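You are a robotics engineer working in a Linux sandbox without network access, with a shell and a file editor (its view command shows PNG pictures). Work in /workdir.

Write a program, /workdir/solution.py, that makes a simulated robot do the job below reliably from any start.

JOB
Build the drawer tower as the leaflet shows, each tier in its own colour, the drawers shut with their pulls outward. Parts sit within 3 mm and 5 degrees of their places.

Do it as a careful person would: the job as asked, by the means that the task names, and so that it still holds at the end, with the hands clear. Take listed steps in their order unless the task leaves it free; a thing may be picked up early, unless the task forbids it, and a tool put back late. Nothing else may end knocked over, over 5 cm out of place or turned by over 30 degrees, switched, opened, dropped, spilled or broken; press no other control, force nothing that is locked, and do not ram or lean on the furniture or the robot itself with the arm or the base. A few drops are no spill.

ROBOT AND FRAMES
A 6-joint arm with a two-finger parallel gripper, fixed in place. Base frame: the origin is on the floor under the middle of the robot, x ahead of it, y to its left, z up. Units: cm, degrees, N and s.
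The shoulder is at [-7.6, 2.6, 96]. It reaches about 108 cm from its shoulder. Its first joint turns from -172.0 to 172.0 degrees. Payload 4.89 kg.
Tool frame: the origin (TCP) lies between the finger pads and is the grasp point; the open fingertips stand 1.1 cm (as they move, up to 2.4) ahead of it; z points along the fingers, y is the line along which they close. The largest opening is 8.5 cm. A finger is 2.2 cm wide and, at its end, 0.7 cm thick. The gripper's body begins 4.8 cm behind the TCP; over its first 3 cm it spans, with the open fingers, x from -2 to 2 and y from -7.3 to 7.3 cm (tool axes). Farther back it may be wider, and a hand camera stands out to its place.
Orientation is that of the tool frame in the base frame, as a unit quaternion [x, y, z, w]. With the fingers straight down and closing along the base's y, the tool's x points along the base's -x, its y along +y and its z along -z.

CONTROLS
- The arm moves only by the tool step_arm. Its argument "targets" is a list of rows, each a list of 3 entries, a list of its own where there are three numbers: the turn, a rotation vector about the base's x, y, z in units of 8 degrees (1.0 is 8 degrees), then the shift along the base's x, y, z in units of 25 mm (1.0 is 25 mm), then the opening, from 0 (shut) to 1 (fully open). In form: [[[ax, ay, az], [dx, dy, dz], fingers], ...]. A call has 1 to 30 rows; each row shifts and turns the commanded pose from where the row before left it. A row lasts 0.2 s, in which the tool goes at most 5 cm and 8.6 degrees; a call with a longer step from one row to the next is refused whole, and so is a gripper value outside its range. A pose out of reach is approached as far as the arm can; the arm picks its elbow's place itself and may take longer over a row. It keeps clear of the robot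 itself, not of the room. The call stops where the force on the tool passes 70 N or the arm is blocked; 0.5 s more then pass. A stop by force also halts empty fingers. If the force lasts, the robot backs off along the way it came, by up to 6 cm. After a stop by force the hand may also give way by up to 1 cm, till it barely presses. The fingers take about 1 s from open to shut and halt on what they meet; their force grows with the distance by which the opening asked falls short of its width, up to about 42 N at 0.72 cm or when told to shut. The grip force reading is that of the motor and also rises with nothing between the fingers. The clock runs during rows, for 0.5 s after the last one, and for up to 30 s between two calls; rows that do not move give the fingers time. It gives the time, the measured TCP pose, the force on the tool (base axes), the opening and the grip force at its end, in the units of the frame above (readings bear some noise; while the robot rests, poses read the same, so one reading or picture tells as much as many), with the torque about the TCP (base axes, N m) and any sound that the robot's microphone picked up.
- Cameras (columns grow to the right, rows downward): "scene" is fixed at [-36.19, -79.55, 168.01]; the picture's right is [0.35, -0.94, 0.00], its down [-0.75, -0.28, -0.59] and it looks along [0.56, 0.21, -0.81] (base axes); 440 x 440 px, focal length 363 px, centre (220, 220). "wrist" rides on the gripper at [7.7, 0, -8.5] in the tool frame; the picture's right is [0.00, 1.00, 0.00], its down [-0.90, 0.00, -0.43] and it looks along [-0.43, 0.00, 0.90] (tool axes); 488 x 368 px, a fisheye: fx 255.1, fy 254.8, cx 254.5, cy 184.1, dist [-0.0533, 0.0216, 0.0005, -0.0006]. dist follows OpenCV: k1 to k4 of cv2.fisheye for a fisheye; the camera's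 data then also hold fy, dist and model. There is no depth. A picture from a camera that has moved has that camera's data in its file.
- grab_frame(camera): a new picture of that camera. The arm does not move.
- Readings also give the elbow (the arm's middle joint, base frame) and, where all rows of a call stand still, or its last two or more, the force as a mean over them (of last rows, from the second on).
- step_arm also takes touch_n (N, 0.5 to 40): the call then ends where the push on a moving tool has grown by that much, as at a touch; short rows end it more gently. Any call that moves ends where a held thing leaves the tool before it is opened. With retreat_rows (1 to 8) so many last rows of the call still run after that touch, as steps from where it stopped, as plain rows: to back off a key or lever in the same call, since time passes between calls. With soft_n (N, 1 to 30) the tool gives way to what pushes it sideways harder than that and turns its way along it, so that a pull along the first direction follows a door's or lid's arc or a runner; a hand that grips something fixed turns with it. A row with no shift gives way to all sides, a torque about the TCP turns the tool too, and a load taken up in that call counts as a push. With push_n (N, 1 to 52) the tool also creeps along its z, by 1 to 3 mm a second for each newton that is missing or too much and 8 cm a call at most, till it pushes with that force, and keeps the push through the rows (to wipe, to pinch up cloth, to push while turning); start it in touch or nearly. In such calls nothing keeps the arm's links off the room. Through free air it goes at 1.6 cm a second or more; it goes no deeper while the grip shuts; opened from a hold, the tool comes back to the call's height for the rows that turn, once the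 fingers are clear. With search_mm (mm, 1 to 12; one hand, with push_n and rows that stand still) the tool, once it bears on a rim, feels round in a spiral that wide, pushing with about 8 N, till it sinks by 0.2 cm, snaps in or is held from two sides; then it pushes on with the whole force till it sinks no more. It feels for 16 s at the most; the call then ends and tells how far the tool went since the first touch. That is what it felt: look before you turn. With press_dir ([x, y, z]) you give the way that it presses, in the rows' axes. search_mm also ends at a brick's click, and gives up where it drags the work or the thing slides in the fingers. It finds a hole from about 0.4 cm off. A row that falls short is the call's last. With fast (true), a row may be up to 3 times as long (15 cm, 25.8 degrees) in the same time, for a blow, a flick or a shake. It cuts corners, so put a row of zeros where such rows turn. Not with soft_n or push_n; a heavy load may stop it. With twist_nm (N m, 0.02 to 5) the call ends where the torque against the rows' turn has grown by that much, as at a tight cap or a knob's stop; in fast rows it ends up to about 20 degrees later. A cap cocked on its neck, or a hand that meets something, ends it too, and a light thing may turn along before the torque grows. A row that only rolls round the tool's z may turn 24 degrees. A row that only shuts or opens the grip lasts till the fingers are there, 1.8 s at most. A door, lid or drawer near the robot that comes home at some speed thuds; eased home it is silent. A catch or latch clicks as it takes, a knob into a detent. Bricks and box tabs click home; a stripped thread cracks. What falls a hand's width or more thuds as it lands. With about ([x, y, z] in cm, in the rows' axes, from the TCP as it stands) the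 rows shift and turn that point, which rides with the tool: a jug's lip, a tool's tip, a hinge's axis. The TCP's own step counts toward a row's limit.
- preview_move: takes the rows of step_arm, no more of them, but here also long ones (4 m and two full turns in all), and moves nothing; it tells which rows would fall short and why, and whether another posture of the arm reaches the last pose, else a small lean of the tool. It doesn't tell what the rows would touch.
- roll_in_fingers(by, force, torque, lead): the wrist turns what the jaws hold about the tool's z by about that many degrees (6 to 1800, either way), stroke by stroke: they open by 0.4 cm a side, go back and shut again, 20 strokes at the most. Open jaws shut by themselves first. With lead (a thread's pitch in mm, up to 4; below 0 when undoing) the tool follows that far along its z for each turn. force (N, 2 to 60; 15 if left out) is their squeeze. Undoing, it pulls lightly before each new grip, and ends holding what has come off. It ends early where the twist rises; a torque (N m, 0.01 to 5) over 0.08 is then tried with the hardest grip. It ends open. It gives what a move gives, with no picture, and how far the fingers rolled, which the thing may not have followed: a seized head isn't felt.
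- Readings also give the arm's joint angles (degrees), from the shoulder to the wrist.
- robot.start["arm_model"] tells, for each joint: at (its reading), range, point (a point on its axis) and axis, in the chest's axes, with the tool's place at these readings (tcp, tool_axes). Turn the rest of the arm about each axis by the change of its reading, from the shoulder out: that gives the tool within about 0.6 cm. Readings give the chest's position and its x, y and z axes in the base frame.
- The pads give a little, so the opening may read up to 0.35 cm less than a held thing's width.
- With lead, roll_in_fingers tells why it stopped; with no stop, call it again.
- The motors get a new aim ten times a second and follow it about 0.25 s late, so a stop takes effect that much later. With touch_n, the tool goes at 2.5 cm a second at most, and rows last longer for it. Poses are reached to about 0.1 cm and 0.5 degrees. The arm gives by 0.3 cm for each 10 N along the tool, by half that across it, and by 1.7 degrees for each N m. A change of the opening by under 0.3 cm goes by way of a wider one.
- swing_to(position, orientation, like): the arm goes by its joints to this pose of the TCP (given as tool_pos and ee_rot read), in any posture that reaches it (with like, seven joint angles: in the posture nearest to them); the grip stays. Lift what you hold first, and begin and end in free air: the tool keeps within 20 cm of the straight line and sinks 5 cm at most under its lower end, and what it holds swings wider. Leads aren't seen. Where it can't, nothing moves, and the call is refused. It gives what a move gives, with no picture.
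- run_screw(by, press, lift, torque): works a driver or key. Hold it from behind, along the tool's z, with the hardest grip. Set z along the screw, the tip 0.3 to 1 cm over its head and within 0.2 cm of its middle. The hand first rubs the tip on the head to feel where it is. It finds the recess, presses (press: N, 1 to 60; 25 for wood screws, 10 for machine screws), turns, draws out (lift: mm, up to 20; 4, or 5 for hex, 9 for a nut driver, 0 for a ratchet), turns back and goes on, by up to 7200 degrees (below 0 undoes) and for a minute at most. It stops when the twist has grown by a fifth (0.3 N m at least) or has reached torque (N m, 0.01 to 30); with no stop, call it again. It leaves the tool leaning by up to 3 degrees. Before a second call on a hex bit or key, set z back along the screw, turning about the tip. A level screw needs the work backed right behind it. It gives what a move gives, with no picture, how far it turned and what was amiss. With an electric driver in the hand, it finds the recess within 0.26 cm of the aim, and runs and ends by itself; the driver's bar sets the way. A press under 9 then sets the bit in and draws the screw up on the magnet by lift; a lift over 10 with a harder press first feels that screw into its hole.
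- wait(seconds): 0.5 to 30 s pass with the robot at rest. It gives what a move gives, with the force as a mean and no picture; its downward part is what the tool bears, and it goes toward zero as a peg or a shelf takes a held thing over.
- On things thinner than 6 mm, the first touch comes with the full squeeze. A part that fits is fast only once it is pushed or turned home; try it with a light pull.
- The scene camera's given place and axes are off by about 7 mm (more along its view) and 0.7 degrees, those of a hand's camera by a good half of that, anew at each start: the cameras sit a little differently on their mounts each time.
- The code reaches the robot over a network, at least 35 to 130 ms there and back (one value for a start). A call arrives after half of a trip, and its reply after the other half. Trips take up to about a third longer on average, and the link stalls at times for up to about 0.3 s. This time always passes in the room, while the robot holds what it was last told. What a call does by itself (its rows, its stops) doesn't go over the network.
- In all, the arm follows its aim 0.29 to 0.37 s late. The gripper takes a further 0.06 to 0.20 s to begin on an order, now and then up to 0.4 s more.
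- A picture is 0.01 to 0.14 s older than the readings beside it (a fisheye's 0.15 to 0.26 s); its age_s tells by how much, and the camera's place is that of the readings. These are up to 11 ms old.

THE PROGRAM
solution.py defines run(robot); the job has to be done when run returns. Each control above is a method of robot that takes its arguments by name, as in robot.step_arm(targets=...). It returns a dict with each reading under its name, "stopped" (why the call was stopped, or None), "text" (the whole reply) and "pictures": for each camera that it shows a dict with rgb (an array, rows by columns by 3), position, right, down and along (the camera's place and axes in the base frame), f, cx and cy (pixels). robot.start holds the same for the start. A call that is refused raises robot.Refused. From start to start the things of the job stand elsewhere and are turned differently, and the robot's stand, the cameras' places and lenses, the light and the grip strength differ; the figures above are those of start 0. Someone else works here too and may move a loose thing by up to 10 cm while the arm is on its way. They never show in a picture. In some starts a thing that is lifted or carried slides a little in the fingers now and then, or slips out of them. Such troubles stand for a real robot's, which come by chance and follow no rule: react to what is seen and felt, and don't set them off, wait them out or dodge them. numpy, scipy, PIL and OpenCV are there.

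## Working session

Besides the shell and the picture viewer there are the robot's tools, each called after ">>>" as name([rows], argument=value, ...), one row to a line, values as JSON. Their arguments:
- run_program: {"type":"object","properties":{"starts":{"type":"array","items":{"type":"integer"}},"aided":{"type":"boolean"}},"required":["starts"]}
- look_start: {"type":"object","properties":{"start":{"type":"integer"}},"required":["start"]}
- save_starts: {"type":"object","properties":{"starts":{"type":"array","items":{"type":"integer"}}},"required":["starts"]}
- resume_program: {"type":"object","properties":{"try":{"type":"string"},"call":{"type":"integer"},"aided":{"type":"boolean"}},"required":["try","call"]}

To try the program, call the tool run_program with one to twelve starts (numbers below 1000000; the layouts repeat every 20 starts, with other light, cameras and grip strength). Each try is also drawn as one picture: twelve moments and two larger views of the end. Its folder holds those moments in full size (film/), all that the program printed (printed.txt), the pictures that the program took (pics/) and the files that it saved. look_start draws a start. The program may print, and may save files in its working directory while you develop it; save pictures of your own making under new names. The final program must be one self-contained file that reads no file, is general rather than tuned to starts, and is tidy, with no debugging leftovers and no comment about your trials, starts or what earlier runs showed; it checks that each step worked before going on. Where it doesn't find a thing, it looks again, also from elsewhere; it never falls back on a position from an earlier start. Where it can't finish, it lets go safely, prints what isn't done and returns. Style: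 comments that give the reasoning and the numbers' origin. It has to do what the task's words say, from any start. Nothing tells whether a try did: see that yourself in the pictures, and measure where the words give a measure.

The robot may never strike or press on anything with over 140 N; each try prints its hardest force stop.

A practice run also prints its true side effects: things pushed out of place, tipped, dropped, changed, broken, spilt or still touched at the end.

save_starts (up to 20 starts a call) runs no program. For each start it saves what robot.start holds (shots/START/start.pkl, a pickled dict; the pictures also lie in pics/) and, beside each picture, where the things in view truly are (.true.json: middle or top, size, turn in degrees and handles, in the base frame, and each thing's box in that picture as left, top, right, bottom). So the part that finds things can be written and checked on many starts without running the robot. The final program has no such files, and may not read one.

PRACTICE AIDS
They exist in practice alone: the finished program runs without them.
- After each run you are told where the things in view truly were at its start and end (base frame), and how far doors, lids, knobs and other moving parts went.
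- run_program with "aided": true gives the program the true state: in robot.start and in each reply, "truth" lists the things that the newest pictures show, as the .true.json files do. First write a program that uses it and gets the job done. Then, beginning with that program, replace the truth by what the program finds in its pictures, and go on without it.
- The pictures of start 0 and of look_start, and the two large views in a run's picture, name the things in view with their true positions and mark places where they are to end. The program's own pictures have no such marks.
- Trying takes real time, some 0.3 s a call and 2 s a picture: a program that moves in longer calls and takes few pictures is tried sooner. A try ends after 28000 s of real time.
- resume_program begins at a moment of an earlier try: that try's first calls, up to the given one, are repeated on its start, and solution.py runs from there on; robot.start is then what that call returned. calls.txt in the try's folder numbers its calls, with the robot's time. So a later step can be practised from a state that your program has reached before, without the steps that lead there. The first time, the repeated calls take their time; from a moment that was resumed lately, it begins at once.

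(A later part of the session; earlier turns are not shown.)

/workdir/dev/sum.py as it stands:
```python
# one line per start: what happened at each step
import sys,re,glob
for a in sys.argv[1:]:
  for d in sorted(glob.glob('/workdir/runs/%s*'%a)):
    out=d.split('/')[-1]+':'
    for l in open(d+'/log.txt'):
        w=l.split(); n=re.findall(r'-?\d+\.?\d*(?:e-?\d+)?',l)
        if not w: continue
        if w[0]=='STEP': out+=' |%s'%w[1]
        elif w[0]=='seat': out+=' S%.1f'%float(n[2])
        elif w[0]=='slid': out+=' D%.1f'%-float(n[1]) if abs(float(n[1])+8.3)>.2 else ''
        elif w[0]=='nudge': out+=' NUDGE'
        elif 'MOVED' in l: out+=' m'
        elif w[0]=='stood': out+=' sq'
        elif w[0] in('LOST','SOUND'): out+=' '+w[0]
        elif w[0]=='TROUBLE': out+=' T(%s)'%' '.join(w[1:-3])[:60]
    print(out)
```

>>> run_program(starts=[1113,1115,1118,1120,1122,1123,1124,1125,1126,1127,1128,1129])

```text
start 1113: the program ran to its end; ended at 1044 s after 651 calls; force stops 0; side effects: none; picture: runs/054_start1113/film.png
truly, at the start (base frame, cm): tower base middle [42.5, -61.3, 77.8], turned 93.0 degrees; side panel middle [25.9, -89.4, 78.6], turned 135.0 degrees; side panel middle [23.3, -86.9, 78.6], turned 135.0 degrees; wide drawer middle [59.3, -48.3, 77.6], turned -45.0 degrees; divider middle [10.6, -74.4, 77.3], turned 135.0 degrees; divider middle [8.5, -72.3, 77.3], turned 135.0 degrees; deck middle [56.3, -26.9, 78.2], turned -45.0 degrees; side panel middle [20.8, -84.3, 78.6], turned 135.0 degrees; side panel middle [18.2, -81.8, 78.6], turned 135.0 degrees; small drawer middle [33.4, -79.0, 77.6], turned 135.0 degrees; small drawer middle [26.5, -48.7, 77.1], turned -72.0 degrees; deck middle [68.6,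 -38.9, 78.2], turned -45.0 degrees; side panel middle [15.6, -79.3, 78.6], turned 135.0 degrees; side panel middle [13.1, -76.8, 78.6], turned 135.0 degrees; small drawer middle [21.1, -67.0, 77.6], turned 135.0 degrees; small drawer middle [15.0, -60.9, 77.6], turned 135.0 degrees
truly, at the end (base frame, cm): tower base middle [45.3, -58.7, 77.8], turned -146.0 degrees; side panel middle [39.9, -62.5, 78.3], turned -146.0 degrees; side panel middle [50.7, -55.0, 78.3], turned -145.0 degrees; wide drawer middle [44.8, -58.2, 78.1], turned -146.0 degrees; deck middle [45.3, -58.8, 83.3], turned -146.0 degrees; side panel middle [39.9, -62.5, 83.7], turned -145.0 degrees; side panel middle [50.7, -55.1, 83.7], turned -146.0 degrees; small drawer middle [42.2, -59.9, 83.5], turned -146.0 degrees; small drawer middle [47.4, -56.4, 83.5], turned -146.0 degrees; deck middle [45.2, -58.7, 88.7], turned -145.0 degrees; side panel middle [39.9, -62.4, 89.1], turned -145.0 degrees; side panel middle [50.7, -55.0, 89.1], turned -145.0 degrees; small drawer middle [42.3, -59.8, 88.9], turned -146.0 degrees; small drawer middle [47.4, -56.3, 88.9], turned -145.0 degrees; tower lid middle [45.2, -58.7, 92.6], turned -145.0 degrees; pen cup middle [43.7, -62.3, 95.3], turned 35.0 degrees
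The tower is built and its drawers are shut.

start 1115: the program ran to its end; ended at 1098 s after 634 calls; force stops 0; side effects: none; picture: runs/054_start1115/film.png
truly, at the start (base frame, cm): tower base middle [45.1, -67.2, 77.8], turned 58.0 degrees; side panel middle [26.5, -96.1, 78.6], turned 131.0 degrees; side panel middle [24.1, -93.4, 78.6], turned 131.0 degrees; wide drawer middle [59.7, -52.4, 77.6], turned -45.0 degrees; divider middle [12.5, -79.9, 77.3], turned 131.0 degrees; divider middle [10.5, -77.7, 77.3], turned 131.0 degrees; deck middle [56.9, -31.0, 78.2], turned -45.0 degrees; side panel middle [21.8, -90.7, 78.6], turned 131.0 degrees; side panel middle [19.4, -88.0, 78.6], turned 131.0 degrees; small drawer middle [34.0, -84.0, 77.6], turned 67.0 degrees; small drawer middle [26.7, -61.5, 77.1], turned -143.0 degrees; deck middle [69.0, -43.2, 78.2], turned -45.0 degrees; side panel middle [17.1, -85.2, 78.6], turned 131.0 degrees; side panel middle [14.7, -82.5, 78.6], turned 131.0 degrees; small drawer middle [23.6, -73.4, 77.6], turned 131.0 degrees; small drawer middle [33.5, -49.1, 77.1], turned 166.0 degrees
truly, at the end (base frame, cm): tower base middle [47.7, -65.9, 77.8], turned -148.0 degrees; side panel middle [42.2, -69.5, 78.3], turned -147.0 degrees; side panel middle [53.3, -62.4, 78.3], turned -147.0 degrees; wide drawer middle [47.2, -65.2, 78.1], turned -147.0 degrees; deck middle [47.7, -66.0, 83.3], turned -147.0 degrees; side panel middle [42.2, -69.6, 83.7], turned -147.0 degrees; side panel middle [53.2, -62.4, 83.7], turned -147.0 degrees; small drawer middle [44.7, -67.0, 83.5], turned -147.0 degrees; small drawer middle [49.8, -63.5, 83.5], turned -147.0 degrees; deck middle [47.7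, -66.0, 88.7], turned -147.0 degrees; side panel middle [42.2, -69.6, 89.1], turned -147.0 degrees; side panel middle [53.2, -62.4, 89.1], turned -147.0 degrees; small drawer middle [44.7, -67.2, 88.9], turned -147.0 degrees; small drawer middle [49.9, -63.8, 88.9], turned -147.0 degrees; tower lid middle [47.7, -66.0, 92.6], turned -147.0 degrees; pen cup middle [46.1, -69.4, 95.3], turned -57.0 degrees
The tower is built and its drawers are shut.

start 1118: the program ran to its end; ended at 1186 s after 741 calls; force stops 0; side effects: none; picture: runs/054_start1118/film.png
truly, at the start (base frame, cm): tower base middle [32.8, -59.6, 77.8], turned 146.0 degrees; side panel middle [26.0, -97.3, 78.6], turned 133.0 degrees; side panel middle [23.6, -94.6, 78.6], turned 133.0 degrees; wide drawer middle [60.2, -55.1, 77.6], turned -63.0 degrees; divider middle [11.5, -81.6, 77.3], turned 133.0 degrees; divider middle [9.5, -79.4, 77.3], turned 133.0 degrees; deck middle [58.7, -32.8, 78.2], turned -48.0 degrees; side panel middle [21.1, -92.0, 78.6], turned 133.0 degrees; side panel middle [18.7, -89.4, 78.6], turned 133.0 degrees; small drawer middle [47.7, -76.1, 77.1], turned -41.0 degrees; small drawer middle [32.6, -87.0, 77.6], turned 71.0 degrees; deck middle [70.2, -45.7, 78.2], turned -48.0 degrees; side panel middle [16.3, -86.7, 78.6], turned 133.0 degrees; side panel middle [13.8, -84.1, 78.6], turned 133.0 degrees; small drawer middle [22.3, -74.7, 77.6], turned 133.0 degrees; small drawer middle [16.5, -68.4, 77.6], turned 133.0 degrees
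truly, at the end (base frame, cm): tower base middle [35.5, -55.7, 77.8], turned -151.0 degrees; side panel middle [29.8, -58.9, 78.3], turned -151.0 degrees; side panel middle [41.3, -52.6, 78.3], turned -151.0 degrees; wide drawer middle [35.2, -55.1, 78.1], turned -151.0 degrees; deck middle [35.5, -55.8, 83.3], turned -151.0 degrees; side panel middle [29.8, -59.0, 83.7], turned -151.0 degrees; side panel middle [41.3, -52.7, 83.7], turned -151.0 degrees; small drawer middle [37.9, -53.6, 83.5], turned -151.0 degrees; small drawer middle [32.5, -56.6, 83.5], turned -151.0 degrees; deck middle [35.5, -55.8, 88.7], turned -151.0 degrees; side panel middle [29.7, -59.0, 89.1], turned -151.0 degrees; side panel middle [41.2, -52.7, 89.1], turned -151.0 degrees; small drawer middle [32.3, -56.7, 88.9], turned -151.0 degrees; small drawer middle [37.8, -53.6, 88.9], turned -151.0 degrees; tower lid middle [35.4, -55.8, 92.6], turned -151.0 degrees; pen cup middle [33.5, -59.2, 95.3], turned 29.0 degrees
The tower is built and its drawers are shut.

start 1120: the program ran to its end; ended at 1225 s after 713 calls; force stops 0; side effects: none; picture: runs/054_start1120/film.png
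truly, at the start (base frame, cm): tower base middle [34.6, -65.7, 77.8], turned -137.0 degrees; side panel middle [18.9, -98.1, 78.6], turned 135.0 degrees; side panel middle [16.3, -95.5, 78.6], turned 135.0 degrees; wide drawer middle [51.7, -53.7, 77.6], turned -50.0 degrees; divider middle [3.7, -82.9, 77.3], turned 135.0 degrees; divider middle [1.6, -80.8, 77.3], turned 135.0 degrees; deck middle [50.6, -32.1, 78.2], turned -50.0 degrees; side panel middle [13.8, -93.0, 78.6], turned 135.0 degrees; side panel middle [11.2, -90.4, 78.6], turned 135.0 degrees; small drawer middle [31.0, -100.3, 77.1], turned -110.0 degrees; small drawer middle [25.8, -86.0, 77.6], turned 142.0 degrees; deck middle [61.8, -45.2, 78.2], turned -50.0 degrees; side panel middle [8.7, -87.9, 78.6], turned 135.0 degrees; side panel middle [6.2, -85.3, 78.6], turned 135.0 degrees; small drawer middle [25.3, -54.0, 77.1], turned -97.0 degrees; small drawer middle [10.7, -70.1, 77.6], turned 162.0 degrees
truly, at the end (base frame, cm): tower base middle [38.8, -64.0, 77.8], turned -153.0 degrees; side panel middle [33.0, -67.0, 78.3], turned -153.0 degrees; side panel middle [44.7, -61.0, 78.3], turned -153.0 degrees; wide drawer middle [38.5, -63.3, 78.1], turned -153.0 degrees; deck middle [38.8, -64.1, 83.3], turned -153.0 degrees; side panel middle [33.0, -67.0, 83.7], turned -153.0 degrees; side panel middle [44.7, -61.0, 83.7], turned -153.0 degrees; small drawer middle [35.7, -64.8, 83.5], turned -153.0 degrees; small drawer middle [41.3, -61.9, 83.5], turned -153.0 degrees; deck middle [38.8, -64.0, 88.7], turned -153.0 degrees; side panel middle [32.9, -66.9, 89.1], turned -152.0 degrees; side panel middle [44.6, -61.0, 89.1], turned -153.0 degrees; small drawer middle [41.2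, -61.9, 88.9], turned -153.0 degrees; small drawer middle [35.6, -64.7, 88.9], turned -153.0 degrees; tower lid middle [38.7, -63.9, 92.6], turned -153.0 degrees; pen cup middle [36.7, -67.3, 95.3], turned 28.0 degrees
The tower is built and its drawers are shut.

start 1122: the program ran to its end; ended at 1103 s after 654 calls; force stops 0; side effects: none; picture: runs/054_start1122/film.png
truly, at the start (base frame, cm): tower base middle [56.4, -68.7, 77.8], turned 1.0 degrees; side panel middle [36.5, -94.5, 78.6], turned 135.0 degrees; side panel middle [34.0, -92.0, 78.6], turned 135.0 degrees; wide drawer middle [67.7, -53.0, 77.6], turned -47.0 degrees; divider middle [21.4, -79.4, 77.3], turned 135.0 degrees; divider middle [19.3, -77.3, 77.3], turned 135.0 degrees; deck middle [65.7, -31.4, 78.2], turned -47.0 degrees; side panel middle [31.4, -89.5, 78.6], turned 135.0 degrees; side panel middle [28.9, -86.9, 78.6], turned 135.0 degrees; small drawer middle [44.1, -84.3, 77.6], turned 135.0 degrees; small drawer middle [38.1, -78.2, 77.6], turned 135.0 degrees; deck middle [77.4, -44.1, 78.2], turned -47.0 degrees; side panel middle [26.4, -84.4, 78.6], turned 135.0 degrees; side panel middle [23.8, -81.8, 78.6], turned 135.0 degrees; small drawer middle [27.4, -68.4, 77.6], turned -67.0 degrees; small drawer middle [42.5, -55.3, 77.1], turned -7.0 degrees
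truly, at the end (base frame, cm): tower base middle [56.3, -61.5, 77.8], turned -139.0 degrees; side panel middle [51.3, -65.8, 78.3], turned -140.0 degrees; side panel middle [61.3, -57.3, 78.3], turned -140.0 degrees; wide drawer middle [55.8, -61.0, 78.1], turned -139.0 degrees; deck middle [56.3, -61.6, 83.3], turned -140.0 degrees; side panel middle [51.3, -65.8, 83.7], turned -139.0 degrees; side panel middle [61.3, -57.3, 83.7], turned -140.0 degrees; small drawer middle [53.4, -63.0, 83.5], turned -140.0 degrees; small drawer middle [58.2, -58.9, 83.5], turned -140.0 degrees; deck middle [56.3, -61.6, 88.7], turned -140.0 degrees; side panel middle [51.2, -65.8, 89.1], turned -140.0 degrees; side panel middle [61.2, -57.3, 89.1], turned -140.0 degrees; small drawer middle [58.1, -59.1, 88.9], turned -140.0 degrees; small drawer middle [53.3, -63.1, 88.9], turned -140.0 degrees; tower lid middle [56.2, -61.6, 92.6], turned -140.0 degrees; pen cup middle [55.0, -65.3, 95.3], turned -50.0 degrees
The tower is built and its drawers are shut.

start 1123: the program ran to its end; ended at 769 s after 400 calls; force stops 0; side effects: none; picture: runs/054_start1123/film.png
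truly, at the start (base frame, cm): tower base middle [54.1, -67.6, 77.8], turned 111.0 degrees; side panel middle [35.1, -96.1, 78.6], turned 129.0 degrees; side panel middle [32.8, -93.3, 78.6], turned 129.0 degrees; wide drawer middle [67.2, -51.3, 77.6], turned -46.0 degrees; divider middle [21.6, -79.5, 77.3], turned 129.0 degrees; divider middle [19.7, -77.2, 77.3], turned 129.0 degrees; deck middle [64.6, -29.8, 78.2], turned -46.0 degrees; side panel middle [30.5, -90.5, 78.6], turned 129.0 degrees; side panel middle [28.3, -87.7, 78.6], turned 129.0 degrees; small drawer middle [36.4, -51.8, 77.1], turned -76.0 degrees; small drawer middle [41.2, -81.4, 77.6], turned -136.0 degrees; deck middle [76.6, -42.1, 78.2], turned -46.0 degrees; side panel middle [26.0, -84.9, 78.6], turned 129.0 degrees; side panel middle [23.7, -82.1, 78.6], turned 129.0 degrees; small drawer middle [32.9, -73.3, 77.6], turned 129.0 degrees; small drawer middle [27.4, -66.6, 77.6], turned 129.0 degrees
truly, at the end (base frame, cm): tower base middle [49.9, -59.1, 77.8], turned -114.0 degrees; side panel middle [47.2, -65.1, 78.3], turned -114.0 degrees; side panel middle [52.5, -53.1, 78.3], turned -113.0 degrees; wide drawer middle [49.0, -58.9, 78.1], turned -114.0 degrees; divider middle [50.4, -57.2, 78.2], turned -114.0 degrees; divider middle [48.9, -61.0, 78.2], turned -114.0 degrees; deck middle [64.6, -29.8, 78.2], turned -46.0 degrees; side panel middle [30.5, -90.5, 78.6], turned 129.0 degrees; side panel middle [28.3, -87.7, 78.6], turned 129.0 degrees; small drawer middle [36.4, -51.8, 77.1], turned -76.0 degrees; small drawer middle [41.2, -81.4, 77.6], turned -136.0 degrees; deck middle [76.6, -42.1, 78.2], turned -46.0 degrees; side panel middle [26.0, -84.9, 78.6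], turned 129.0 degrees; side panel middle [23.7, -82.1, 78.6], turned 129.0 degrees; small drawer middle [32.9, -73.3, 77.6], turned 129.0 degrees; small drawer middle [27.4, -66.6, 77.6], turned 129.0 degrees
Trouble: the yellow divider is not in its place.
Trouble: no yellow divider was found.
Trouble: no yellow divider was found.
Trouble: no yellow divider was found.
Trouble: no yellow divider was found.
Trouble: no yellow divider was found.
Trouble: no yellow divider was found.
Stopped: 7 tries in a row failed. Not done: yellow divider, white deck, white side, white side, blue deck, blue side, blue side, blue top, white small drawer, white small drawer, blue small drawer, blue small drawer, pink cup.

start 1124: the program ran to its end; ended at 1160 s after 712 calls; force stops 0; side effects: none; picture: runs/054_start1124/film.png
truly, at the start (base frame, cm): tower base middle [44.1, -29.0, 77.8], turned 174.0 degrees; side panel middle [71.6, -60.9, 78.6], turned -178.0 degrees; side panel middle [68.0, -61.0, 78.6], turned -178.0 degrees; wide drawer middle [65.4, -3.7, 77.6], turned -3.0 degrees; divider middle [50.2, -61.6, 77.3], turned -178.0 degrees; divider middle [47.2, -61.7, 77.3], turned -178.0 degrees; deck middle [49.0, 10.4, 78.2], turned -3.0 degrees; side panel middle [64.4, -61.2, 78.6], turned -178.0 degrees; side panel middle [60.8, -61.3, 78.6], turned -178.0 degrees; small drawer middle [57.7, -17.6, 77.1], turned -89.0 degrees; small drawer middle [71.6, -25.8, 77.1], turned 2.0 degrees; deck middle [66.2, 9.4, 78.2], turned -3.0 degrees; side panel middle [57.2, -61.4, 78.6], turned -178.0 degrees; side panel middle [53.6, -61.5, 78.6], turned -178.0 degrees; small drawer middle [52.1, -48.9, 77.6], turned -178.0 degrees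; small drawer middle [43.5, -49.2, 77.6], turned -178.0 degrees
truly, at the end (base frame, cm): tower base middle [46.5, -26.1, 77.8], turned -122.0 degrees; side panel middle [43.1, -31.6, 78.3], turned -122.0 degrees; side panel middle [50.1, -20.6, 78.3], turned -122.0 degrees; wide drawer middle [45.7, -25.4, 78.1], turned -122.0 degrees; deck middle [46.7, -26.1, 83.3], turned -122.0 degrees; side panel middle [43.2, -31.6, 83.7], turned -122.0 degrees; side panel middle [50.2, -20.5, 83.7], turned -122.0 degrees; small drawer middle [44.4, -28.3, 83.5], turned -122.0 degrees; small drawer middle [47.7, -23.0, 83.5], turned -122.0 degrees; deck middle [46.8, -26.1, 88.7], turned -122.0 degrees; side panel middle [43.3, -31.7, 89.1], turned -122.0 degrees; side panel middle [50.2, -20.6, 89.1], turned -122.0 degrees; small drawer middle [44.4, -28.3, 88.9], turned -123.0 degrees; small drawer middle [47.8, -23.1, 88.9], turned -122.0 degrees; tower lid middle [46.8, -26.1, 92.6], turned -122.0 degrees; pen cup middle [46.9, -30.2, 95.3], turned 148.0 degrees
Trouble: there is no clear way for the arm.
Trouble: there is no clear way for the arm.
Trouble: there is no clear way for the arm.
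Trouble: there is no clear way for the arm.
Trouble: there is no clear way for the arm.
Trouble: there is no clear way for the arm.
Trouble: there is no clear way for the arm.
Stopped: 7 tries in a row failed. Not done: shutting the drawers.

start 1125: the program ran to its end; ended at 1209 s after 696 calls; force stops 0; side effects: none; picture: runs/054_start1125/film.png
truly, at the start (base frame, cm): tower base middle [35.3, -54.1, 77.8], turned -31.0 degrees; side panel middle [22.7, -91.8, 78.6], turned 128.0 degrees; side panel middle [20.4, -89.0, 78.6], turned 128.0 degrees; wide drawer middle [61.2, -47.2, 77.6], turned -45.0 degrees; divider middle [9.4, -75.0, 77.3], turned 128.0 degrees; divider middle [7.5, -72.7, 77.3], turned 128.0 degrees; deck middle [58.4, -25.8, 78.2], turned -45.0 degrees; side panel middle [18.2, -86.1, 78.6], turned 128.0 degrees; side panel middle [16.0, -83.3, 78.6], turned 128.0 degrees; small drawer middle [33.6, -80.4, 77.6], turned 41.0 degrees; small drawer middle [53.6, -63.5, 77.1], turned 43.0 degrees; deck middle [70.5, -38.0, 78.2], turned -45.0 degrees; side panel middle [13.7, -80.5, 78.6], turned 128.0 degrees; side panel middle [11.5, -77.7, 78.6], turned 128.0 degrees; small drawer middle [20.7, -69.0, 77.6], turned 128.0 degrees; small drawer middle [15.4, -62.2, 77.6], turned 128.0 degrees
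truly, at the end (base frame, cm): tower base middle [37.5, -54.7, 77.8], turned -150.0 degrees; side panel middle [31.9, -58.1, 78.3], turned -150.0 degrees; side panel middle [43.2, -51.5, 78.3], turned -150.0 degrees; wide drawer middle [37.1, -54.0, 78.1], turned -150.0 degrees; deck middle [37.5, -54.8, 83.3], turned -150.0 degrees; side panel middle [31.9, -58.1, 83.7], turned -150.0 degrees; side panel middle [43.2, -51.5, 83.7], turned -150.0 degrees; small drawer middle [34.4, -55.7, 83.5], turned -150.0 degrees; small drawer middle [39.9, -52.5, 83.5], turned -150.0 degrees; deck middle [37.6, -54.8, 88.7], turned -150.0 degrees; side panel middle [31.9, -58.1, 89.1], turned -149.0 degrees; side panel middle [43.3, -51.5, 89.1], turned -150.0 degrees; small drawer middle [34.4, -55.7, 88.9], turned -150.0 degrees; small drawer middle [40.0, -52.5, 88.9], turned -150.0 degrees; tower lid middle [37.6, -54.8, 92.6], turned -150.0 degrees; pen cup middle [35.8, -58.3, 95.3], turned -60.0 degrees
Trouble: the pink wide drawer does not stand as it was last seen.
The tower is built and its drawers are shut.

start 1126: the program ran to its end; ended at 1129 s after 685 calls; force stops 0; side effects: none; picture: runs/054_start1126/film.png
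truly, at the start (base frame, cm): tower base middle [36.5, -56.7, 77.8], turned -63.0 degrees; side panel middle [22.4, -87.5, 78.6], turned 135.0 degrees; side panel middle [19.9, -84.9, 78.6], turned 135.0 degrees; wide drawer middle [52.8, -45.7, 77.6], turned -47.0 degrees; divider middle [7.3, -72.3, 77.3], turned 135.0 degrees; divider middle [5.2, -70.2, 77.3], turned 135.0 degrees; deck middle [50.7, -24.2, 78.2], turned -47.0 degrees; side panel middle [17.3, -82.4, 78.6], turned 135.0 degrees; side panel middle [14.8, -79.8, 78.6], turned 135.0 degrees; small drawer middle [30.0, -77.2, 77.6], turned 135.0 degrees; small drawer middle [23.9, -71.1, 77.6], turned 135.0 degrees; deck middle [62.4, -36.8, 78.2], turned -47.0 degrees; side panel middle [12.2, -77.3, 78.6], turned 135.0 degrees; side panel middle [9.7, -74.7, 78.6], turned 135.0 degrees; small drawer middle [12.2, -61.5, 77.6], turned -111.0 degrees; small drawer middle [24.1, -46.1, 77.1], turned -158.0 degrees
truly, at the end (base frame, cm): tower base middle [39.5, -57.0, 77.8], turned -150.0 degrees; side panel middle [33.8, -60.4, 78.3], turned -150.0 degrees; side panel middle [45.2, -53.7, 78.3], turned -150.0 degrees; wide drawer middle [39.0, -56.4, 78.1], turned -150.0 degrees; deck middle [39.5, -57.1, 83.3], turned -150.0 degrees; side panel middle [33.9, -60.5, 83.7], turned -150.0 degrees; side panel middle [45.2, -53.8, 83.7], turned -150.0 degrees; small drawer middle [41.8, -54.9, 83.5], turned -150.0 degrees; small drawer middle [36.4, -58.1, 83.5], turned -150.0 degrees; deck middle [39.5, -57.2, 88.7], turned -150.0 degrees; side panel middle [33.8, -60.5, 89.1], turned -150.0 degrees; side panel middle [45.1, -53.9, 89.1], turned -149.0 degrees; small drawer middle [36.5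, -58.1, 88.9], turned -149.0 degrees; small drawer middle [41.8, -54.9, 88.9], turned -149.0 degrees; tower lid middle [39.5, -57.1, 92.6], turned -150.0 degrees; pen cup middle [37.7, -60.7, 95.3], turned -150.0 degrees
The tower is built and its drawers are shut.

start 1127: the program ran to its end; ended at 1076 s after 615 calls; force stops 0; side effects: none; picture: runs/054_start1127/film.png
truly, at the start (base frame, cm): tower base middle [43.2, -51.1, 77.8], turned 132.0 degrees; side panel middle [25.9, -89.2, 78.6], turned 136.0 degrees; side panel middle [23.3, -86.7, 78.6], turned 136.0 degrees; wide drawer middle [64.1, -43.8, 77.6], turned -37.0 degrees; divider middle [10.5, -74.4, 77.3], turned 136.0 degrees; divider middle [8.3, -72.3, 77.3], turned 136.0 degrees; deck middle [58.2, -23.0, 78.2], turned -37.0 degrees; side panel middle [20.7, -84.2, 78.6], turned 136.0 degrees; side panel middle [18.1, -81.7, 78.6], turned 136.0 degrees; small drawer middle [50.4, -67.6, 77.1], turned 91.0 degrees; small drawer middle [31.7, -77.1, 77.6], turned 131.0 degrees; deck middle [72.0, -33.2, 78.2], turned -37.0 degrees; side panel middle [15.5, -79.3, 78.6], turned 136.0 degrees; side panel middle [12.9, -76.8, 78.6], turned 136.0 degrees; small drawer middle [20.9, -66.9, 77.6], turned 136.0 degrees; small drawer middle [14.7, -60.9, 77.6], turned 136.0 degrees
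truly, at the end (base frame, cm): tower base middle [47.5, -51.5, 77.8], turned -141.0 degrees; side panel middle [42.5, -55.7, 78.3], turned -141.0 degrees; side panel middle [52.6, -47.4, 78.3], turned -140.0 degrees; wide drawer middle [47.0, -50.8, 78.1], turned -141.0 degrees; deck middle [47.5, -51.6, 83.3], turned -141.0 degrees; side panel middle [42.5, -55.7, 83.7], turned -140.0 degrees; side panel middle [52.6, -47.4, 83.7], turned -141.0 degrees; small drawer middle [49.5, -49.0, 83.5], turned -141.0 degrees; small drawer middle [44.6, -52.9, 83.5], turned -141.0 degrees; deck middle [47.6, -51.5, 88.7], turned -140.0 degrees; side panel middle [42.5, -55.7, 89.1], turned -140.0 degrees; side panel middle [52.6, -47.3, 89.1], turned -141.0 degrees; small drawer middle [44.6, -53.0, 88.9], turned -141.0 degrees; small drawer middle [49.6, -48.9, 88.9], turned -140.0 degrees; tower lid middle [47.5, -51.5, 92.6], turned -141.0 degrees; pen cup middle [46.3, -55.2, 95.3], turned -140.0 degrees
Trouble: a part slipped out of the fingers.
The tower is built and its drawers are shut.

start 1128: the program ran to its end; ended at 1066 s after 655 calls; force stops 0; side effects: none; picture: runs/054_start1128/film.png
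truly, at the start (base frame, cm): tower base middle [35.8, -55.9, 77.8], turned 152.0 degrees; side panel middle [20.6, -86.6, 78.6], turned 135.0 degrees; side panel middle [18.1, -84.1, 78.6], turned 135.0 degrees; wide drawer middle [54.6, -45.0, 77.6], turned -51.0 degrees; divider middle [5.4, -71.6, 77.3], turned 135.0 degrees; divider middle [3.3, -69.4, 77.3], turned 135.0 degrees; deck middle [54.1, -23.3, 78.2], turned -51.0 degrees; side panel middle [15.5, -81.5, 78.6], turned 135.0 degrees; side panel middle [12.9, -79.0, 78.6], turned 135.0 degrees; small drawer middle [23.3, -68.5, 77.6], turned 140.0 degrees; small drawer middle [36.6, -87.0, 77.1], turned 134.0 degrees; deck middle [64.8, -36.8, 78.2], turned -51.0 degrees; side panel middle [10.4, -76.5, 78.6], turned 135.0 degrees; side panel middle [7.8, -73.9, 78.6], turned 135.0 degrees; small drawer middle [15.9, -64.2, 77.6], turned 135.0 degrees; small drawer middle [9.8, -58.1, 77.6], turned 135.0 degrees
truly, at the end (base frame, cm): tower base middle [39.2, -53.6, 77.8], turned -148.0 degrees; side panel middle [33.7, -57.2, 78.3], turned -148.0 degrees; side panel middle [44.8, -50.2, 78.3], turned -148.0 degrees; wide drawer middle [38.7, -53.0, 78.1], turned -147.0 degrees; deck middle [39.3, -53.7, 83.3], turned -148.0 degrees; side panel middle [33.8, -57.2, 83.7], turned -148.0 degrees; side panel middle [44.9, -50.2, 83.7], turned -148.0 degrees; small drawer middle [36.3, -54.7, 83.5], turned -148.0 degrees; small drawer middle [41.6, -51.4, 83.5], turned -148.0 degrees; deck middle [39.4, -53.7, 88.7], turned -148.0 degrees; side panel middle [33.8, -57.2, 89.1], turned -148.0 degrees; side panel middle [45.0, -50.2, 89.1], turned -148.0 degrees; small drawer middle [36.3, -54.8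, 88.9], turned -148.0 degrees; small drawer middle [41.5, -51.5, 88.9], turned -148.0 degrees; tower lid middle [39.4, -53.7, 92.6], turned -148.0 degrees; pen cup middle [37.8, -57.2, 95.3], turned 122.0 degrees
The tower is built and its drawers are shut.

start 1129: the program ran to its end; ended at 1184 s after 681 calls; force stops 0; side effects: none; picture: runs/054_start1129/film.png
truly, at the start (base frame, cm): tower base middle [42.5, -61.9, 77.8], turned -90.0 degrees; side panel middle [26.0, -91.0, 78.6], turned 135.0 degrees; side panel middle [23.4, -88.5, 78.6], turned 135.0 degrees; wide drawer middle [30.5, -50.3, 77.1], turned -134.0 degrees; divider middle [10.8, -75.9, 77.3], turned 135.0 degrees; divider middle [8.7, -73.8, 77.3], turned 135.0 degrees; deck middle [53.9, -27.1, 78.2], turned -47.0 degrees; side panel middle [20.9, -85.9, 78.6], turned 135.0 degrees; side panel middle [18.3, -83.4, 78.6], turned 135.0 degrees; small drawer middle [44.4, -95.7, 77.1], turned 27.0 degrees; small drawer middle [27.5, -74.6, 77.6], turned 135.0 degrees; deck middle [57.0, -45.9, 78.2], turned -132.0 degrees; side panel middle [15.8, -80.8, 78.6], turned 135.0 degrees; side panel middle [13.2, -78.3, 78.6], turned 135.0 degrees; small drawer middle [21.4, -68.6, 77.6], turned 135.0 degrees; small drawer middle [15.3, -62.5, 77.6], turned 135.0 degrees
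truly, at the end (base frame, cm): tower base middle [41.1, -59.5, 77.8], turned -134.0 degrees; side panel middle [36.5, -64.2, 78.3], turned -134.0 degrees; side panel middle [45.7, -54.9, 78.3], turned -134.0 degrees; wide drawer middle [40.6, -59.0, 78.1], turned -134.0 degrees; deck middle [41.1, -59.6, 83.3], turned -134.0 degrees; side panel middle [36.5, -64.4, 83.7], turned -134.0 degrees; side panel middle [45.6, -54.9, 83.7], turned -134.0 degrees; small drawer middle [38.3, -61.3, 83.5], turned -134.0 degrees; small drawer middle [42.7, -56.8, 83.5], turned -134.0 degrees; deck middle [41.0, -59.7, 88.7], turned -134.0 degrees; side panel middle [36.5, -64.4, 89.1], turned -134.0 degrees; side panel middle [45.6, -54.9, 89.1], turned -134.0 degrees; small drawer middle [38.3, -61.4, 88.9], turned -133.0 degrees; small drawer middle [42.7, -56.8, 88.9], turned -134.0 degrees; tower lid middle [41.0, -59.6, 92.6], turned -134.0 degrees; pen cup middle [40.2, -63.5, 95.3], turned 47.0 degrees
The tower is built and its drawers are shut.
```

```bash
cd /workdir; python dev/sum.py 054 | cut -c1-420; echo; grep -n -A28 "STEP 5" runs/054_start1123/log.txt | cut -c1-200; echo; tail -32 runs/054_start1124/log.txt | cut -c1-200
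```

```text
054_start1113: |0 |1 S-0.0 |2 S-0.0 |3 NUDGE S0.7 S0.1 |4 S0.1 |5 S0.1 |6 S0.0 |7 S-0.0 |8 S0.0 |9 S0.0 |10 S-0.0 |11 S0.0 |12 S0.0 |13 D9.2 D3.3 |14 |14 D9.3 D3.2 |15 D9.2 D3.8 |16 D9.2 D3.8 |17 m S-0.6
054_start1115: |0 |1 S0.6 S0.5 sq S0.7 S0.5 S-0.0 |2 m S0.1 |3 S0.1 |4 S0.2 |5 S0.1 |6 S0.1 |7 S0.1 |8 S0.0 |9 S0.0 |10 S0.0 |11 S0.0 |12 S0.1 |13 D9.2 D3.2 |14 m |14 D9.1 D3.3 |15 D9.2 D3.7 |16 D9.2 D3.9 |17 S0.1
054_start1118: |0 |1 S-0.0 |2 m sq m S0.7 m sq m S0.6 S0.0 |3 S0.2 |4 S0.1 |5 S0.1 |6 m S0.0 |7 S0.0 |8 S0.0 |9 S0.0 |10 S0.0 |11 S-0.0 |12 S0.1 |13 m D9.2 D7.5 D7.4 D6.9 m D9.2 D8.9 D3.4 |14 |14 m D9.2 D3.3 |15 m D9.2 D3.9 |16 |16 D9.2 D3.7 |17 m S-0.2 NUDGE
054_start1120: |0 |1 m sq S0.0 |2 S0.0 |3 S0.1 |4 S0.1 |5 S0.1 |6 S0.1 |7 S0.0 |8 S0.0 |9 S0.1 |10 S-0.0 |11 S0.7 S0.1 |12 S0.1 |13 |13 D9.2 D3.2 |14 |14 D9.6 D9.3 D3.2 |15 m D9.2 D3.8 |16 D9.2 D3.9 |17 S0.1
054_start1122: |0 |1 m sq S0.7 S0.5 S0.0 |2 S0.0 |3 S0.1 |4 S0.1 |5 S0.2 |6 S0.1 |7 m S-0.0 |8 m sq S0.0 |9 S0.0 |10 S0.1 |11 S-0.1 |12 S0.0 |13 D9.2 D3.3 |14 D9.3 D3.6 |15 D9.2 D3.8 |16 |16 D9.2 D3.8 |17 S0.1
054_start1123: |0 |1 S-0.0 |2 S-0.1 |3 S0.1 |4 S0.1 |5 S0.1 T(the yellow divider is not in its place) T(no yellow divider was found) T(no yellow divider was found) T(no yellow divider was found) T(no yellow divider was found) T(no yellow divider was found) T(no yellow divider was found)
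054_start1124: |0 |1 S0.0 |2 S0.1 |3 NUDGE S0.7 S0.7 S0.6 S0.1 |4 m S-0.1 |5 m S-0.0 |6 S0.0 |7 S0.0 |8 S0.1 |9 S0.0 |10 S0.0 |11 S0.1 |12 S0.0 |13 D9.2 D3.4 |14 |14 D9.3 D3.4 |15 D9.2 D3.8 |16 D9.1 D3.9 |17 m S1.4 S0.1 T(there is no clear way for the arm) T(there is no clear way for the arm) T(there is no clear way for the arm) T(there is no clear way for the arm) T(there is no clear way for the arm) T(there is no c
054_start1125: |0 |1 S0.1 |2 S-0.0 |3 T(the pink wide drawer does not stand as it was last seen) S0.1 |4 m m S3.4 S-0.4 |5 S0.1 |6 S0.1 |7 m sq S0.0 |8 S0.0 |9 S0.1 |10 m sq m S-0.0 |11 m sq m S-0.0 |12 S0.1 |13 D9.3 D3.2 |14 |14 D9.2 D3.3 |15 D9.2 D3.7 |16 D9.2 D3.9 |17 S0.0
054_start1126: |0 |1 S0.0 |2 S0.0 |3 S0.1 |4 S0.1 |5 S0.2 |6 S0.0 |7 S0.1 |8 S0.1 |9 S0.6 S0.0 |10 S0.0 |11 S0.6 S0.1 |12 S0.1 |13 m m D9.2 D3.5 |14 |14 m D9.1 D3.3 |15 D9.2 D3.8 |16 m D9.6 m D9.2 D3.8 |17 S0.1
054_start1127: |0 |1 S0.5 S0.0 |2 S0.0 |3 S0.3 |4 S0.1 |5 LOST T(a part slipped out of the fingers) S0.1 |6 S0.0 |7 S-0.0 |8 S0.0 |9 S0.0 |10 S0.0 |11 S0.0 |12 S0.0 |13 m D9.2 D3.4 |14 D9.1 D3.2 |15 D9.2 D3.8 |16 m D9.1 D3.8 |17 S0.0
054_start1128: |0 |1 S0.0 |2 S0.0 |3 S0.0 |4 m S-0.0 |5 S0.1 |6 S0.0 |7 S0.1 |8 S0.0 |9 S0.0 |10 S0.0 |11 S0.0 |12 S0.1 |13 D9.2 D3.2 |14 |14 D9.5 D9.2 D3.2 |15 m D9.2 D3.8 |16 D9.2 D3.8 |17 S0.0
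054_start1129: |0 |1 S0.0 |2 S0.0 |3 S0.1 |4 S0.1 |5 S0.1 |6 S0.0 |7 S0.0 |8 S0.0 |9 S0.0 |10 S0.7 S0.0 |11 S-0.0 |12 S0.0 |13 |13 D9.1 D3.3 |14 |14 D9.3 D3.2 |15 D9.2 D3.9 |16 |16 D9.1 D3.9 |17 S0.0

96:STEP 5 ('divider', 'yellow') 335.4 call 180
97-plan yellow divider 4.0 [-82.83  47.17  79.87 138.   106.83  56.2 ] [-71.74  38.35  96.65 148.67  75.26 -46.3 ]
98-  refit 37 yellow divider 0.95 0.0 [ 0.04 -0.   -0.    0.    0.   -0.42]
99-  gripped 0.27 28.0 [0.04 0.12 0.04] [-0.03  0.    0.03 -0.03 -0.22 -0.02]
100-  lifted 0.27 [-0.07 -0.32  0.12] 354.1
101-  edgewise 38 yellow divider 3 4.7 [ 0.07 -0.    0.61]  [-0.01 -0.11  0.03]
102-  edgewise 39 yellow divider 3 4.2 [ 0.1  -0.05  0.61]  [-0.05  0.03 -0.05]
103-  track 39 pink base 0.84 [-0.01 -0.02  0.  ]
104-  track 39 pink wide drawer 0.89 [ 0.    0.01 -0.05]
105-  seat [ 0.06  0.01  0.12  0.02 -0.08  0.08] 0.27
106-  track 41 pink base 0.82 [-0.01 -0.01 -0.05]
107-  track 41 pink wide drawer 0.9 [ 0.06 -0.05 -0.25]
108-  check 41 yellow divider 0.84 [ 0.06  0.4   0.   -0.44  0.34 -0.06] ASTRAY 0.70
109-  track 42 pink base 0.83 [ 0.01  0.   -0.01]
110-  track 42 pink wide drawer 0.92 [-0.   -0.   -0.01]
111-  check 42 yellow divider 0.89 [ 0.03  0.31  0.09 -0.1   0.26  0.13] ASTRAY 0.77
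112-TROUBLE the yellow divider is not in its place call 207 381.3
113-  track 43 pink base 0.86 [0.02 0.04 0.06]
114-  refit 46 blue top 0.95 41.2 [-0.    0.03  0.    0.    0.   -0.01]
115-  refit 47 blue small drawer 0.93 20.5 [-0.09 -0.24 -0.5  -0.    0.   -0.46]
116-  refit 46 blue small drawer 0.94 19.2 [-0.13 -0.18 -0.51  0.    0.    0.55]
117-  refit 47 white small drawer 0.92 12.8 [ 0.04 -0.07 -0.01 -0.    0.   -0.42]
118-  refit 46 white small drawer 0.92 15.1 [0.05 0.03 0.5  0.   0.   0.51]
119-  refit 45 yellow divider 0.53 0.0 [-0.17 -0.07 -0.87  0.   -0.    0.66]
120-around [ 40.99 -57.91  77.  ] 3 lacking [('divider', 'yellow')]
121-  refit 49 blue small drawer 0.96 25.2 [ 0.08  0.28  0.5  -0.   -0.    0.09]
122-  refit 50 blue small drawer 0.93 21.4 [0.1  0.2  0.5  0.   0.   0.05]
123-  refit 49 white small drawer 0.91 17.5 [-0.    0.06  0.   -0.    0.    0.83]
124-  refit 49 pink cup 0.93 0.0 [-0.02  0.04 -0.   -0.    0.    0.08]

  refit 111 pink cup 0.89 0.0 [-0.03  0.03 -0.   -0.   -0.    1.22]
  gripped 4.23 37.3 [-0.21 -0.15  0.1 ] [ 0.09 -0.03 -0.02 -0.33  0.15  0.07]
  taken 112 pink cup [-0.02  0.04 -0.02 -0.02 -0.02 -0.07]
  lifted 4.23 [-0.05 -0.28 -0.16] 1105.4
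  held 113 pink cup 0.86 0.85 0.9  [-0.03 -0.02 -0.03  0.1  -0.07 -0.05]
  held 114 pink cup 0.86 0.73 0.81 MOVED [-0.03  0.03  0.14 -0.35 -0.22  0.17]
  track 114 blue top 0.89 [-0.03 -0.02  0.03]
  seat [-0.05  0.12  1.35  0.13  0.1   0.05] 4.23
  seat [0.1  0.15 0.14 0.13 0.1  0.05] 4.23
  track 115 blue top 0.88 [0.03 0.08 0.07]
  check 115 pink cup 0.66 [ 0.08 -0.03  0.    0.1   0.03 -0.3 ] 
  track 116 pink base 0.85 [ 0.04 -0.15 -0.03]
  check 116 pink wide drawer 0.83 [-0.06 -0.44 -0.02  0.03  0.03 -0.26] ASTRAY 0.51
TROUBLE there is no clear way for the arm call 699 1138.8
  track 117 pink base 0.93 [ 0.07 -0.08 -0.04]
  check 117 pink wide drawer 0.85 [-0.08 -0.41 -0.01 -0.02 -0.12 -0.36] ASTRAY 0.45
TROUBLE there is no clear way for the arm call 701 1141.3
  track 118 pink base 0.9 [-0.08  0.07 -0.27]
  check 118 pink wide drawer 0.87 [-0.21 -0.54  0.01 -0.17  0.03  1.78] ASTRAY 0.39
TROUBLE there is no clear way for the arm call 703 1144.4
  track 119 pink base 0.9 [ 0.   -0.   -0.02]
  check 119 pink wide drawer 0.87 [-0.24 -0.55 -0.01 -0.39 -0.18  1.91] ASTRAY 0.55
TROUBLE there is no clear way for the arm call 705 1147.1
  track 120 pink base 0.86 [0.01 0.01 0.04]
  check 120 pink wide drawer 0.88 [-0.24 -0.55 -0.01 -0.22  0.1   1.99] ASTRAY 0.43
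TROUBLE there is no clear way for the arm call 707 1150.0
  track 121 pink base 0.91 [ 0.    0.01 -0.01]
  check 121 pink wide drawer 0.88 [-0.25 -0.56 -0.01 -0.21  0.09  1.98] ASTRAY 0.41
TROUBLE there is no clear way for the arm call 709 1152.8
  track 122 pink base 0.89 [ 0.03 -0.02 -0.05]
  check 122 pink wide drawer 0.88 [-0.24 -0.54 -0.01 -0.25 -0.11  1.86] ASTRAY 0.36
TROUBLE there is no clear way for the arm call 711 1155.6
```

```bash
cd /workdir && cat src/55_paths.py src/75_planner.py
```

```text
# ---------------------------------------------------------------------------
# Keeping clear.
# ---------------------------------------------------------------------------

def clearance(balls, parts, enough=3.0):
    """The least distance of the balls from the parts, told exactly only below `enough`."""
    least = enough
    low, high = (balls[:, :3] - balls[:, 3:]).min(0), (balls[:, :3] + balls[:, 3:]).max(0)
    for part in parts:
        corners = carry(part.pose, part.shape.corners)
        if max((corners.min(0) - high).max(), (low - corners.max(0)).max()) > least:
            continue
        local = carry(inverse(part.pose), balls[:, :3])
        near = box_distance(local, part.shape.outline) - balls[:, 3] < least
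        if near.any():
            least = min(least, (box_distance(local[near], part.shape.boxes) - balls[near, 3]).min())
    return least


class Paths:
    """Plans the hand's ways among the things that are known to stand on the table."""

    SHELF = 133.0       # a wall shelf with a lamp hangs over the table's back, from 133.5 up ...
    SHELF_FROM = 70.0   # ... and from 71 cm off the robot's hub on
    CRUISE = TABLE + 7.5    # clear of any loose part, wherever it may have been put

    def __init__(self, kinematics):
        self.kinematics = kinematics

    def room(self, tool, gap, things, load=None, joints=None, enough=3.0):
        """How far the arm, the hand and its load (balls in the tool frame) stay from everything."""
        joints = self.kinematics.joints(tool) if joints is None else joints
        if joints is None:
            return -np.inf
        links = self.kinematics.link_balls(joints)
        outward = np.linalg.norm(links[:, :2] - self.kinematics.hub[:2], axis=1)
        shelf = (np.maximum(self.SHELF_FROM - outward, self.SHELF - links[:, 2]) - links[:, 3]).min()
        hand = carry_balls(tool, hand_balls(round(gap, 1)))
        least = min(enough, shelf, (hand[:, 2] - hand[:, 3]).min() - TABLE, (links[:, 2] - links[:, 3]).min() - TABLE - 6)
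        least = clearance(hand, things, clearance(links, things, least))
        return least if load is None else clearance(carry_balls(tool, load), things, least)

    def lowest(self, tool, gap, load):
        balls = carry_balls(tool, np.vstack([hand_balls(round(gap, 1)), np.zeros((0, 4)) if load is None else load]))
        return (balls[:, 2] - balls[:, 3]).min()

    def through(self, corners):
        """Straight legs from corner to corner, with a pose every 1.5 cm."""
        return [[blend(a, b, share) for share in np.linspace(0, 1, int(length(between(a, b)[:3]) / 1.5) + 2)[1:]]
                for a, b in zip(corners, corners[1:]) if length(between(a, b)) > 0.01]

    def legs(self, begin, joints, end, gap, things, load=None):
        """Up, across by the joints, and down: the lowest such way that is clear. None if there is none.

        Far out the arm is stretched, under the shelf or beside the leaflet, so there it also draws back or aside.
        """
        def clear(poses, margin):
            return all(self.room(pose, gap, things, load, enough=margin) >= margin for pose in poses)

        def exits(pose, known=None):
            margin = min(0.5, self.room(pose, gap, things, load, known) - 0.1)
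            inward = turn(z=self.kinematics.polar(pose[:3, 3])[1] + 180)
            for rise, back, aside in [*itertools.product((0, 2, 4, 7, 10, 14, 19, -9), (0, 8, 18), [0]),
                                      *itertools.product((4, 7, 10), [4], (-5, 5))]:
                top = shift(*carry(inward, [back, aside, rise])) @ pose
                q = known if known is not None and rise + back == 0 else self.kinematics.joints(top)
                if q is not None and self.lowest(top, gap, load) >= self.CRUISE and self.room(top, gap, things, load, q, 1.0) >= 1.0:
                    lifted = shift(z=max(0, self.CRUISE - self.lowest(pose, gap, load))) @ pose
                    for corners in ([pose, lifted, top], [pose, top]) if back else ([pose, top],):
                        if clear(sum(self.through(corners), []), margin):
                            yield abs(rise) + 1.5 * back + 3 * abs(aside), corners, q
                            break

        if self.room(end, gap, things, load) < 0.2:
            return None
        pairs = sorted(itertools.product(exits(begin, joints), list(exits(end))), key=lambda p: p[0][0] + p[1][0])
        for (_, up, first), (_, down, last) in pairs:
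            # At arm's length, a degree of the first joints is about 1.5 cm; the last one moves little.
            count = int((np.abs(last - first) * [1, 1, 1, 0.4, 0.4, 0.25]).max() / 1.2) + 2
            shares = np.linspace(0, 1, count + 1)[1:]
            path = [first + (last - first) * share for share in shares]
            # The arm lags and sways in mid-way, so it gets more room there.
            margins = np.minimum(2.0, 0.9 + 0.4 * count * np.minimum(shares, 1 - shares))
            order = np.argsort(np.arange(count) % 5, kind="stable")
            if all(self.room(self.kinematics.tool(path[i]), gap, things, load, path[i], margins[i]) >= margins[i]
                   for i in order):
                return [*self.through(up), [self.kinematics.tool(q) for q in path], *self.through(down[::-1])]
        return None

    def route(self, begin, joints, end, gap, things, load=None):
        """The legs of the direct way or else of one by the robot's side, where there is height to pass the tower."""
        legs = self.legs(begin, joints, end, gap, things, load)
        if legs or self.room(end, gap, things, load) < 0.2:
            return legs

        def inward(pose):
            bearing = self.kinematics.polar(pose[:3, 3])[1]
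            return [shift(*self.kinematics.spot(radius, bearing + aside, height)) @ pointing(bearing)
                    for aside, radius, height in itertools.product((0, 10), (48, 56), (104, 97, 91))]

        first = next(filter(None, (self.legs(begin, joints, via, gap, things, load) for via in inward(begin))), None)
        via = next((via for via in inward(end) if self.legs(via, None, end, gap, things, load)), None)
        across = first and via is not None and self.legs(first[-1][-1], None, via, gap, things, load)
        return across and first + across + self.legs(via, None, end, gap, things, load) or None


# ---------------------------------------------------------------------------
# Choosing grips and places.
# ---------------------------------------------------------------------------

class Planner(Surveyor):
    def free_line(self, pose, way, gap, things, margin=0.15):
        """Is there room for the hand at the pose and on the straight way from it?"""
        return all(self.paths.room(shift(*way * share) @ pose, gap, things, enough=margin) >= margin
                   for share in np.linspace(0, 1, int(length(way) / 1.2) + 2))

    def reaches(self, tool):
        """Leaning by over 55 degrees, the hand would come too near the table."""
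        return tilt_of(tool) > 125 and self.kinematics.joints(tool) is not None

    def way_out(self, part, grip):
        """The hand's way off a part, per cm of height: straight up, but along the fingers from one that may be open to the side."""
        along = (part.pose @ grip.taking)[:3, 2]
        return np.array([0, 0, 1]) if part.upright else along / along[2]

    def hover_over(self, part, grip, height=3.5):
        """The pose from which the part is looked at last, with the fingertips so far above it."""
        grasp = part.pose @ grip.taking
        rise = carry(part.pose, part.shape.corners)[:, 2].max() + height - carry(grasp, [0, 0, tip_ahead(grip.width)])[2]
        return shift(*self.way_out(part, grip) * rise) @ grasp

    def can_take(self, part, grip, things):
        grasp = part.pose @ grip.taking
        if not self.reaches(grasp):
            return False
        hover = self.hover_over(part, grip)
        # The fingers' links have corners that the balls leave out, and must not brush the tower.
        swept = [carry_balls(blend(grasp, hover, share), hand_balls(round(grip.open, 1))) for share in np.linspace(0, 1, 7)]
        return (self.paths.room(hover, max(grip.open, PEEP), things) > 1.0
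                and (part in self.built or clearance(np.vstack(swept), self.built) > 1.0)
                and self.free_line(grasp, hover[:3, 3] - grasp[:3, 3], grip.open, things, margin=0.3)
                and self.paths.room(grasp, grip.open, [part]) > 0.1)

    def can_lower(self, part, grip, goal, things):
        ways = np.unique([[0, 0, 1], self.way_out(part.at(goal), grip)], axis=0)
        return all(self.free_line(goal @ grip.tool, HEADROOM * way, grip.width + LET_GO, things) for way in ways)

    def left_out(self, grip, goal, things):
        """How far a drawer must still stand out when the hand lets go; None if it would tip out then."""
        for out in (2.8, 3.3, 3.8):
            if self.free_line(goal @ shift(y=-out) @ grip.tool, -8 * goal[:3, 1], grip.width + LET_GO, things, 0.3):
                return out
        return None

    def can_build(self, part, grip, goal, things):
        if part.kind == "small drawer":     # held across its front end, with the camera looking at the tower
            return (grip.width > 5 and grip.tool[1, 0] < 0 and grip.tool[1, 3] < -2
                    and self.left_out(grip, goal, things) is not None)
        return self.can_lower(part, grip, goal, things)

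    def way_round(self, part, grip, goal, can_put, things):
        """The goal, or one alike, at which the part can be put with this grip; None if there is none."""
        ways = [way for way in (goal @ turn(z=yaw) for yaw in ALIKE.get(part.kind, [0]))
                if self.reaches(way @ grip.tool) and can_put(part, grip, way, things)]
        # The wrist nearest to its middle has the camera on the robot's side.
        return min(ways, key=lambda way: abs(self.kinematics.joints(way @ grip.tool)[5]), default=None)

    def plan(self, parts, goal, can_put, but=(), also=()):
        """The best of the parts, a grip that serves both to take it and to put it at the goal, and that goal."""
        options = [(grip.cost + 1.5 * self.failed.count(grip) + self.kinematics.polar(part.middle)[0] / 100, part, grip)
                   for part in parts for grip in grips_for(part.kind)]
        for _, part, grip in sorted(options, key=lambda option: option[0]):
            if self.reaches(part.pose @ grip.taking):
                things = [*self.things(part, *but), *also]
                way = self.way_round(part, grip, goal, can_put, things)
                if way is not None and self.can_take(part, grip, things):
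                    return part, grip, way
        return None

    def open_places(self, part, cost_of, attitude=UPRIGHT, widest=180, farthest=86):
        """Poses in which the part would stand on a bare surface, clear of everything, cheapest first.

        They face the robot to within `widest` degrees. About 63 cm off the hub, the arm has most choice.
        """
        others = self.things(part)
        # Only the places in which the parts came are known to be level.
        vacated = [old for old in [*self.vacated, part] if any(length(old.middle - first.middle) < 1 for first in self.surveyed)]
        depth = bare_spots(self.survey, self.kinematics.spot(65, self.ahead, 0), 50, self.surveyed, vacated)
        radius, bearing, askew = (axis.ravel() for axis in np.meshgrid(
            np.arange(48, farthest, 1.5), self.ahead + np.arange(-42, 42, 1.2), np.arange(-widest, widest + 1, 15)))
        low, high = np.sort(carry(attitude, part.shape.outline[0]), 0)
        outline = (np.linspace(low[0], high[0], 8)[:, None] + 1j * np.linspace(low[1], high[1], 6)).ravel()
        middles = complex(*self.kinematics.hub[:2]) + radius * np.exp(1j * np.radians(bearing))
        yaws = bearing - 90 + askew
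        points = middles[:, None] + outline * np.exp(1j * np.radians(yaws))[:, None]
        margin = depth(np.dstack([points.real, points.imag])).min(1)
        costs = (cost_of(np.c_[middles.real, middles.imag]) + np.abs(radius - 63) / 4 + np.abs(askew) / 12
                 - 1.5 * np.minimum(margin, 3))
        left = margin > 0.4
        while left.any():
            best = np.where(left, costs, np.inf).argmin()
            pose = levelled(part.at(shift(middles[best].real, middles[best].imag) @ turn(z=yaws[best]) @ attitude), 0)
            balls = carry_balls(pose, part.shape.balls)
            left[best] = False
            if clearance(balls, others) > 1.5 and clearance(balls, [self.leaflet], 10) >= 10:
                log("place", left.sum(), round(costs[best], 1), radius[best], round(bearing[best]), askew[best], round(margin[best], 1))
                yield pose
                left &= (np.abs(middles - middles[best]) > 2.5) | (np.abs(askew - askew[best]) > 15)

    @property
    def workplace(self):
        """Where the tower stands, or else would best stand."""
        return self.tower[:2, 3] if self.built else self.kinematics.spot(63, self.ahead, 0)[:2]

    def resting_places(self, part):
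        """Places to stand a part aside: where it or its like stood, or in the open but not near the tower.

        The hand turns a tumbled part by a quarter at most, so that may have to lie in another way first.
        """
        former = [old.pose for old in self.vacated[::-1] if old.kind == part.kind and tilt_of(old.pose) < 3
                  and (in_rack(old) or part.kind not in RACKED) and not any(clash(old, thing, 0) for thing in self.things(part))]
        if part.kind in RACKED:
            return iter(former)

        def cost_of(spots):
            apart = np.minimum(25, np.linalg.norm(spots - self.workplace, axis=1))
            return np.linalg.norm(spots - part.middle[:2], axis=1) / 12 - apart / 2
        def halfway(pose):      # from there, a grip that also serves upright must reach it
            return any(grip.tool[2, 2] < -0.6 and self.can_take(part.at(pose), grip, self.things(part))
                       for grip in grips_for(part.kind))

        places = [itertools.islice(self.open_places(part, cost_of, attitude), 60)
                  for attitude in [UPRIGHT, *TUMBLED.get(part.kind, [])[:3] * (not part.upright)]]
        return itertools.chain(former[:1], places[0], filter(halfway, itertools.chain(*places[1:])))

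    def tower_sites(self, base):
        """Places for the base: facing the robot, near where it lies and far from the parts that come last."""
        late = np.array([part.middle[:2] for part in self.loose if part.kind in ("small drawer", "cup")]).reshape(-1, 2)
        sides = sorted((part for part in self.loose if (part.kind, part.colour) == STEPS[1][:2]),
                       key=lambda part: self.kinematics.polar(part.middle))

        def cost_of(spots):
            return (np.maximum(0, 22 - np.linalg.norm(spots[:, None] - late, axis=2)).sum(1) / 4
                    + np.maximum(0, np.linalg.norm(spots - base.middle[:2], axis=1) - 15) / 2)

        # Beyond 82 cm the arm could not lower the upper deck.
        sites = list(itertools.islice(self.open_places(base, cost_of, widest=30, farthest=80), 40))
        # The first sides stand at the rack's far end, where few grips reach. Those grips must serve here too.
        yield from (site for site in sites if all(
            self.plan([side], site @ shift(z=-FEET) @ place, self.can_build, [base, *sides[:i]], [base.at(site)])
            for i, side in enumerate(sides) for _, _, place in STEPS[1:3]))
        yield from sites
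```

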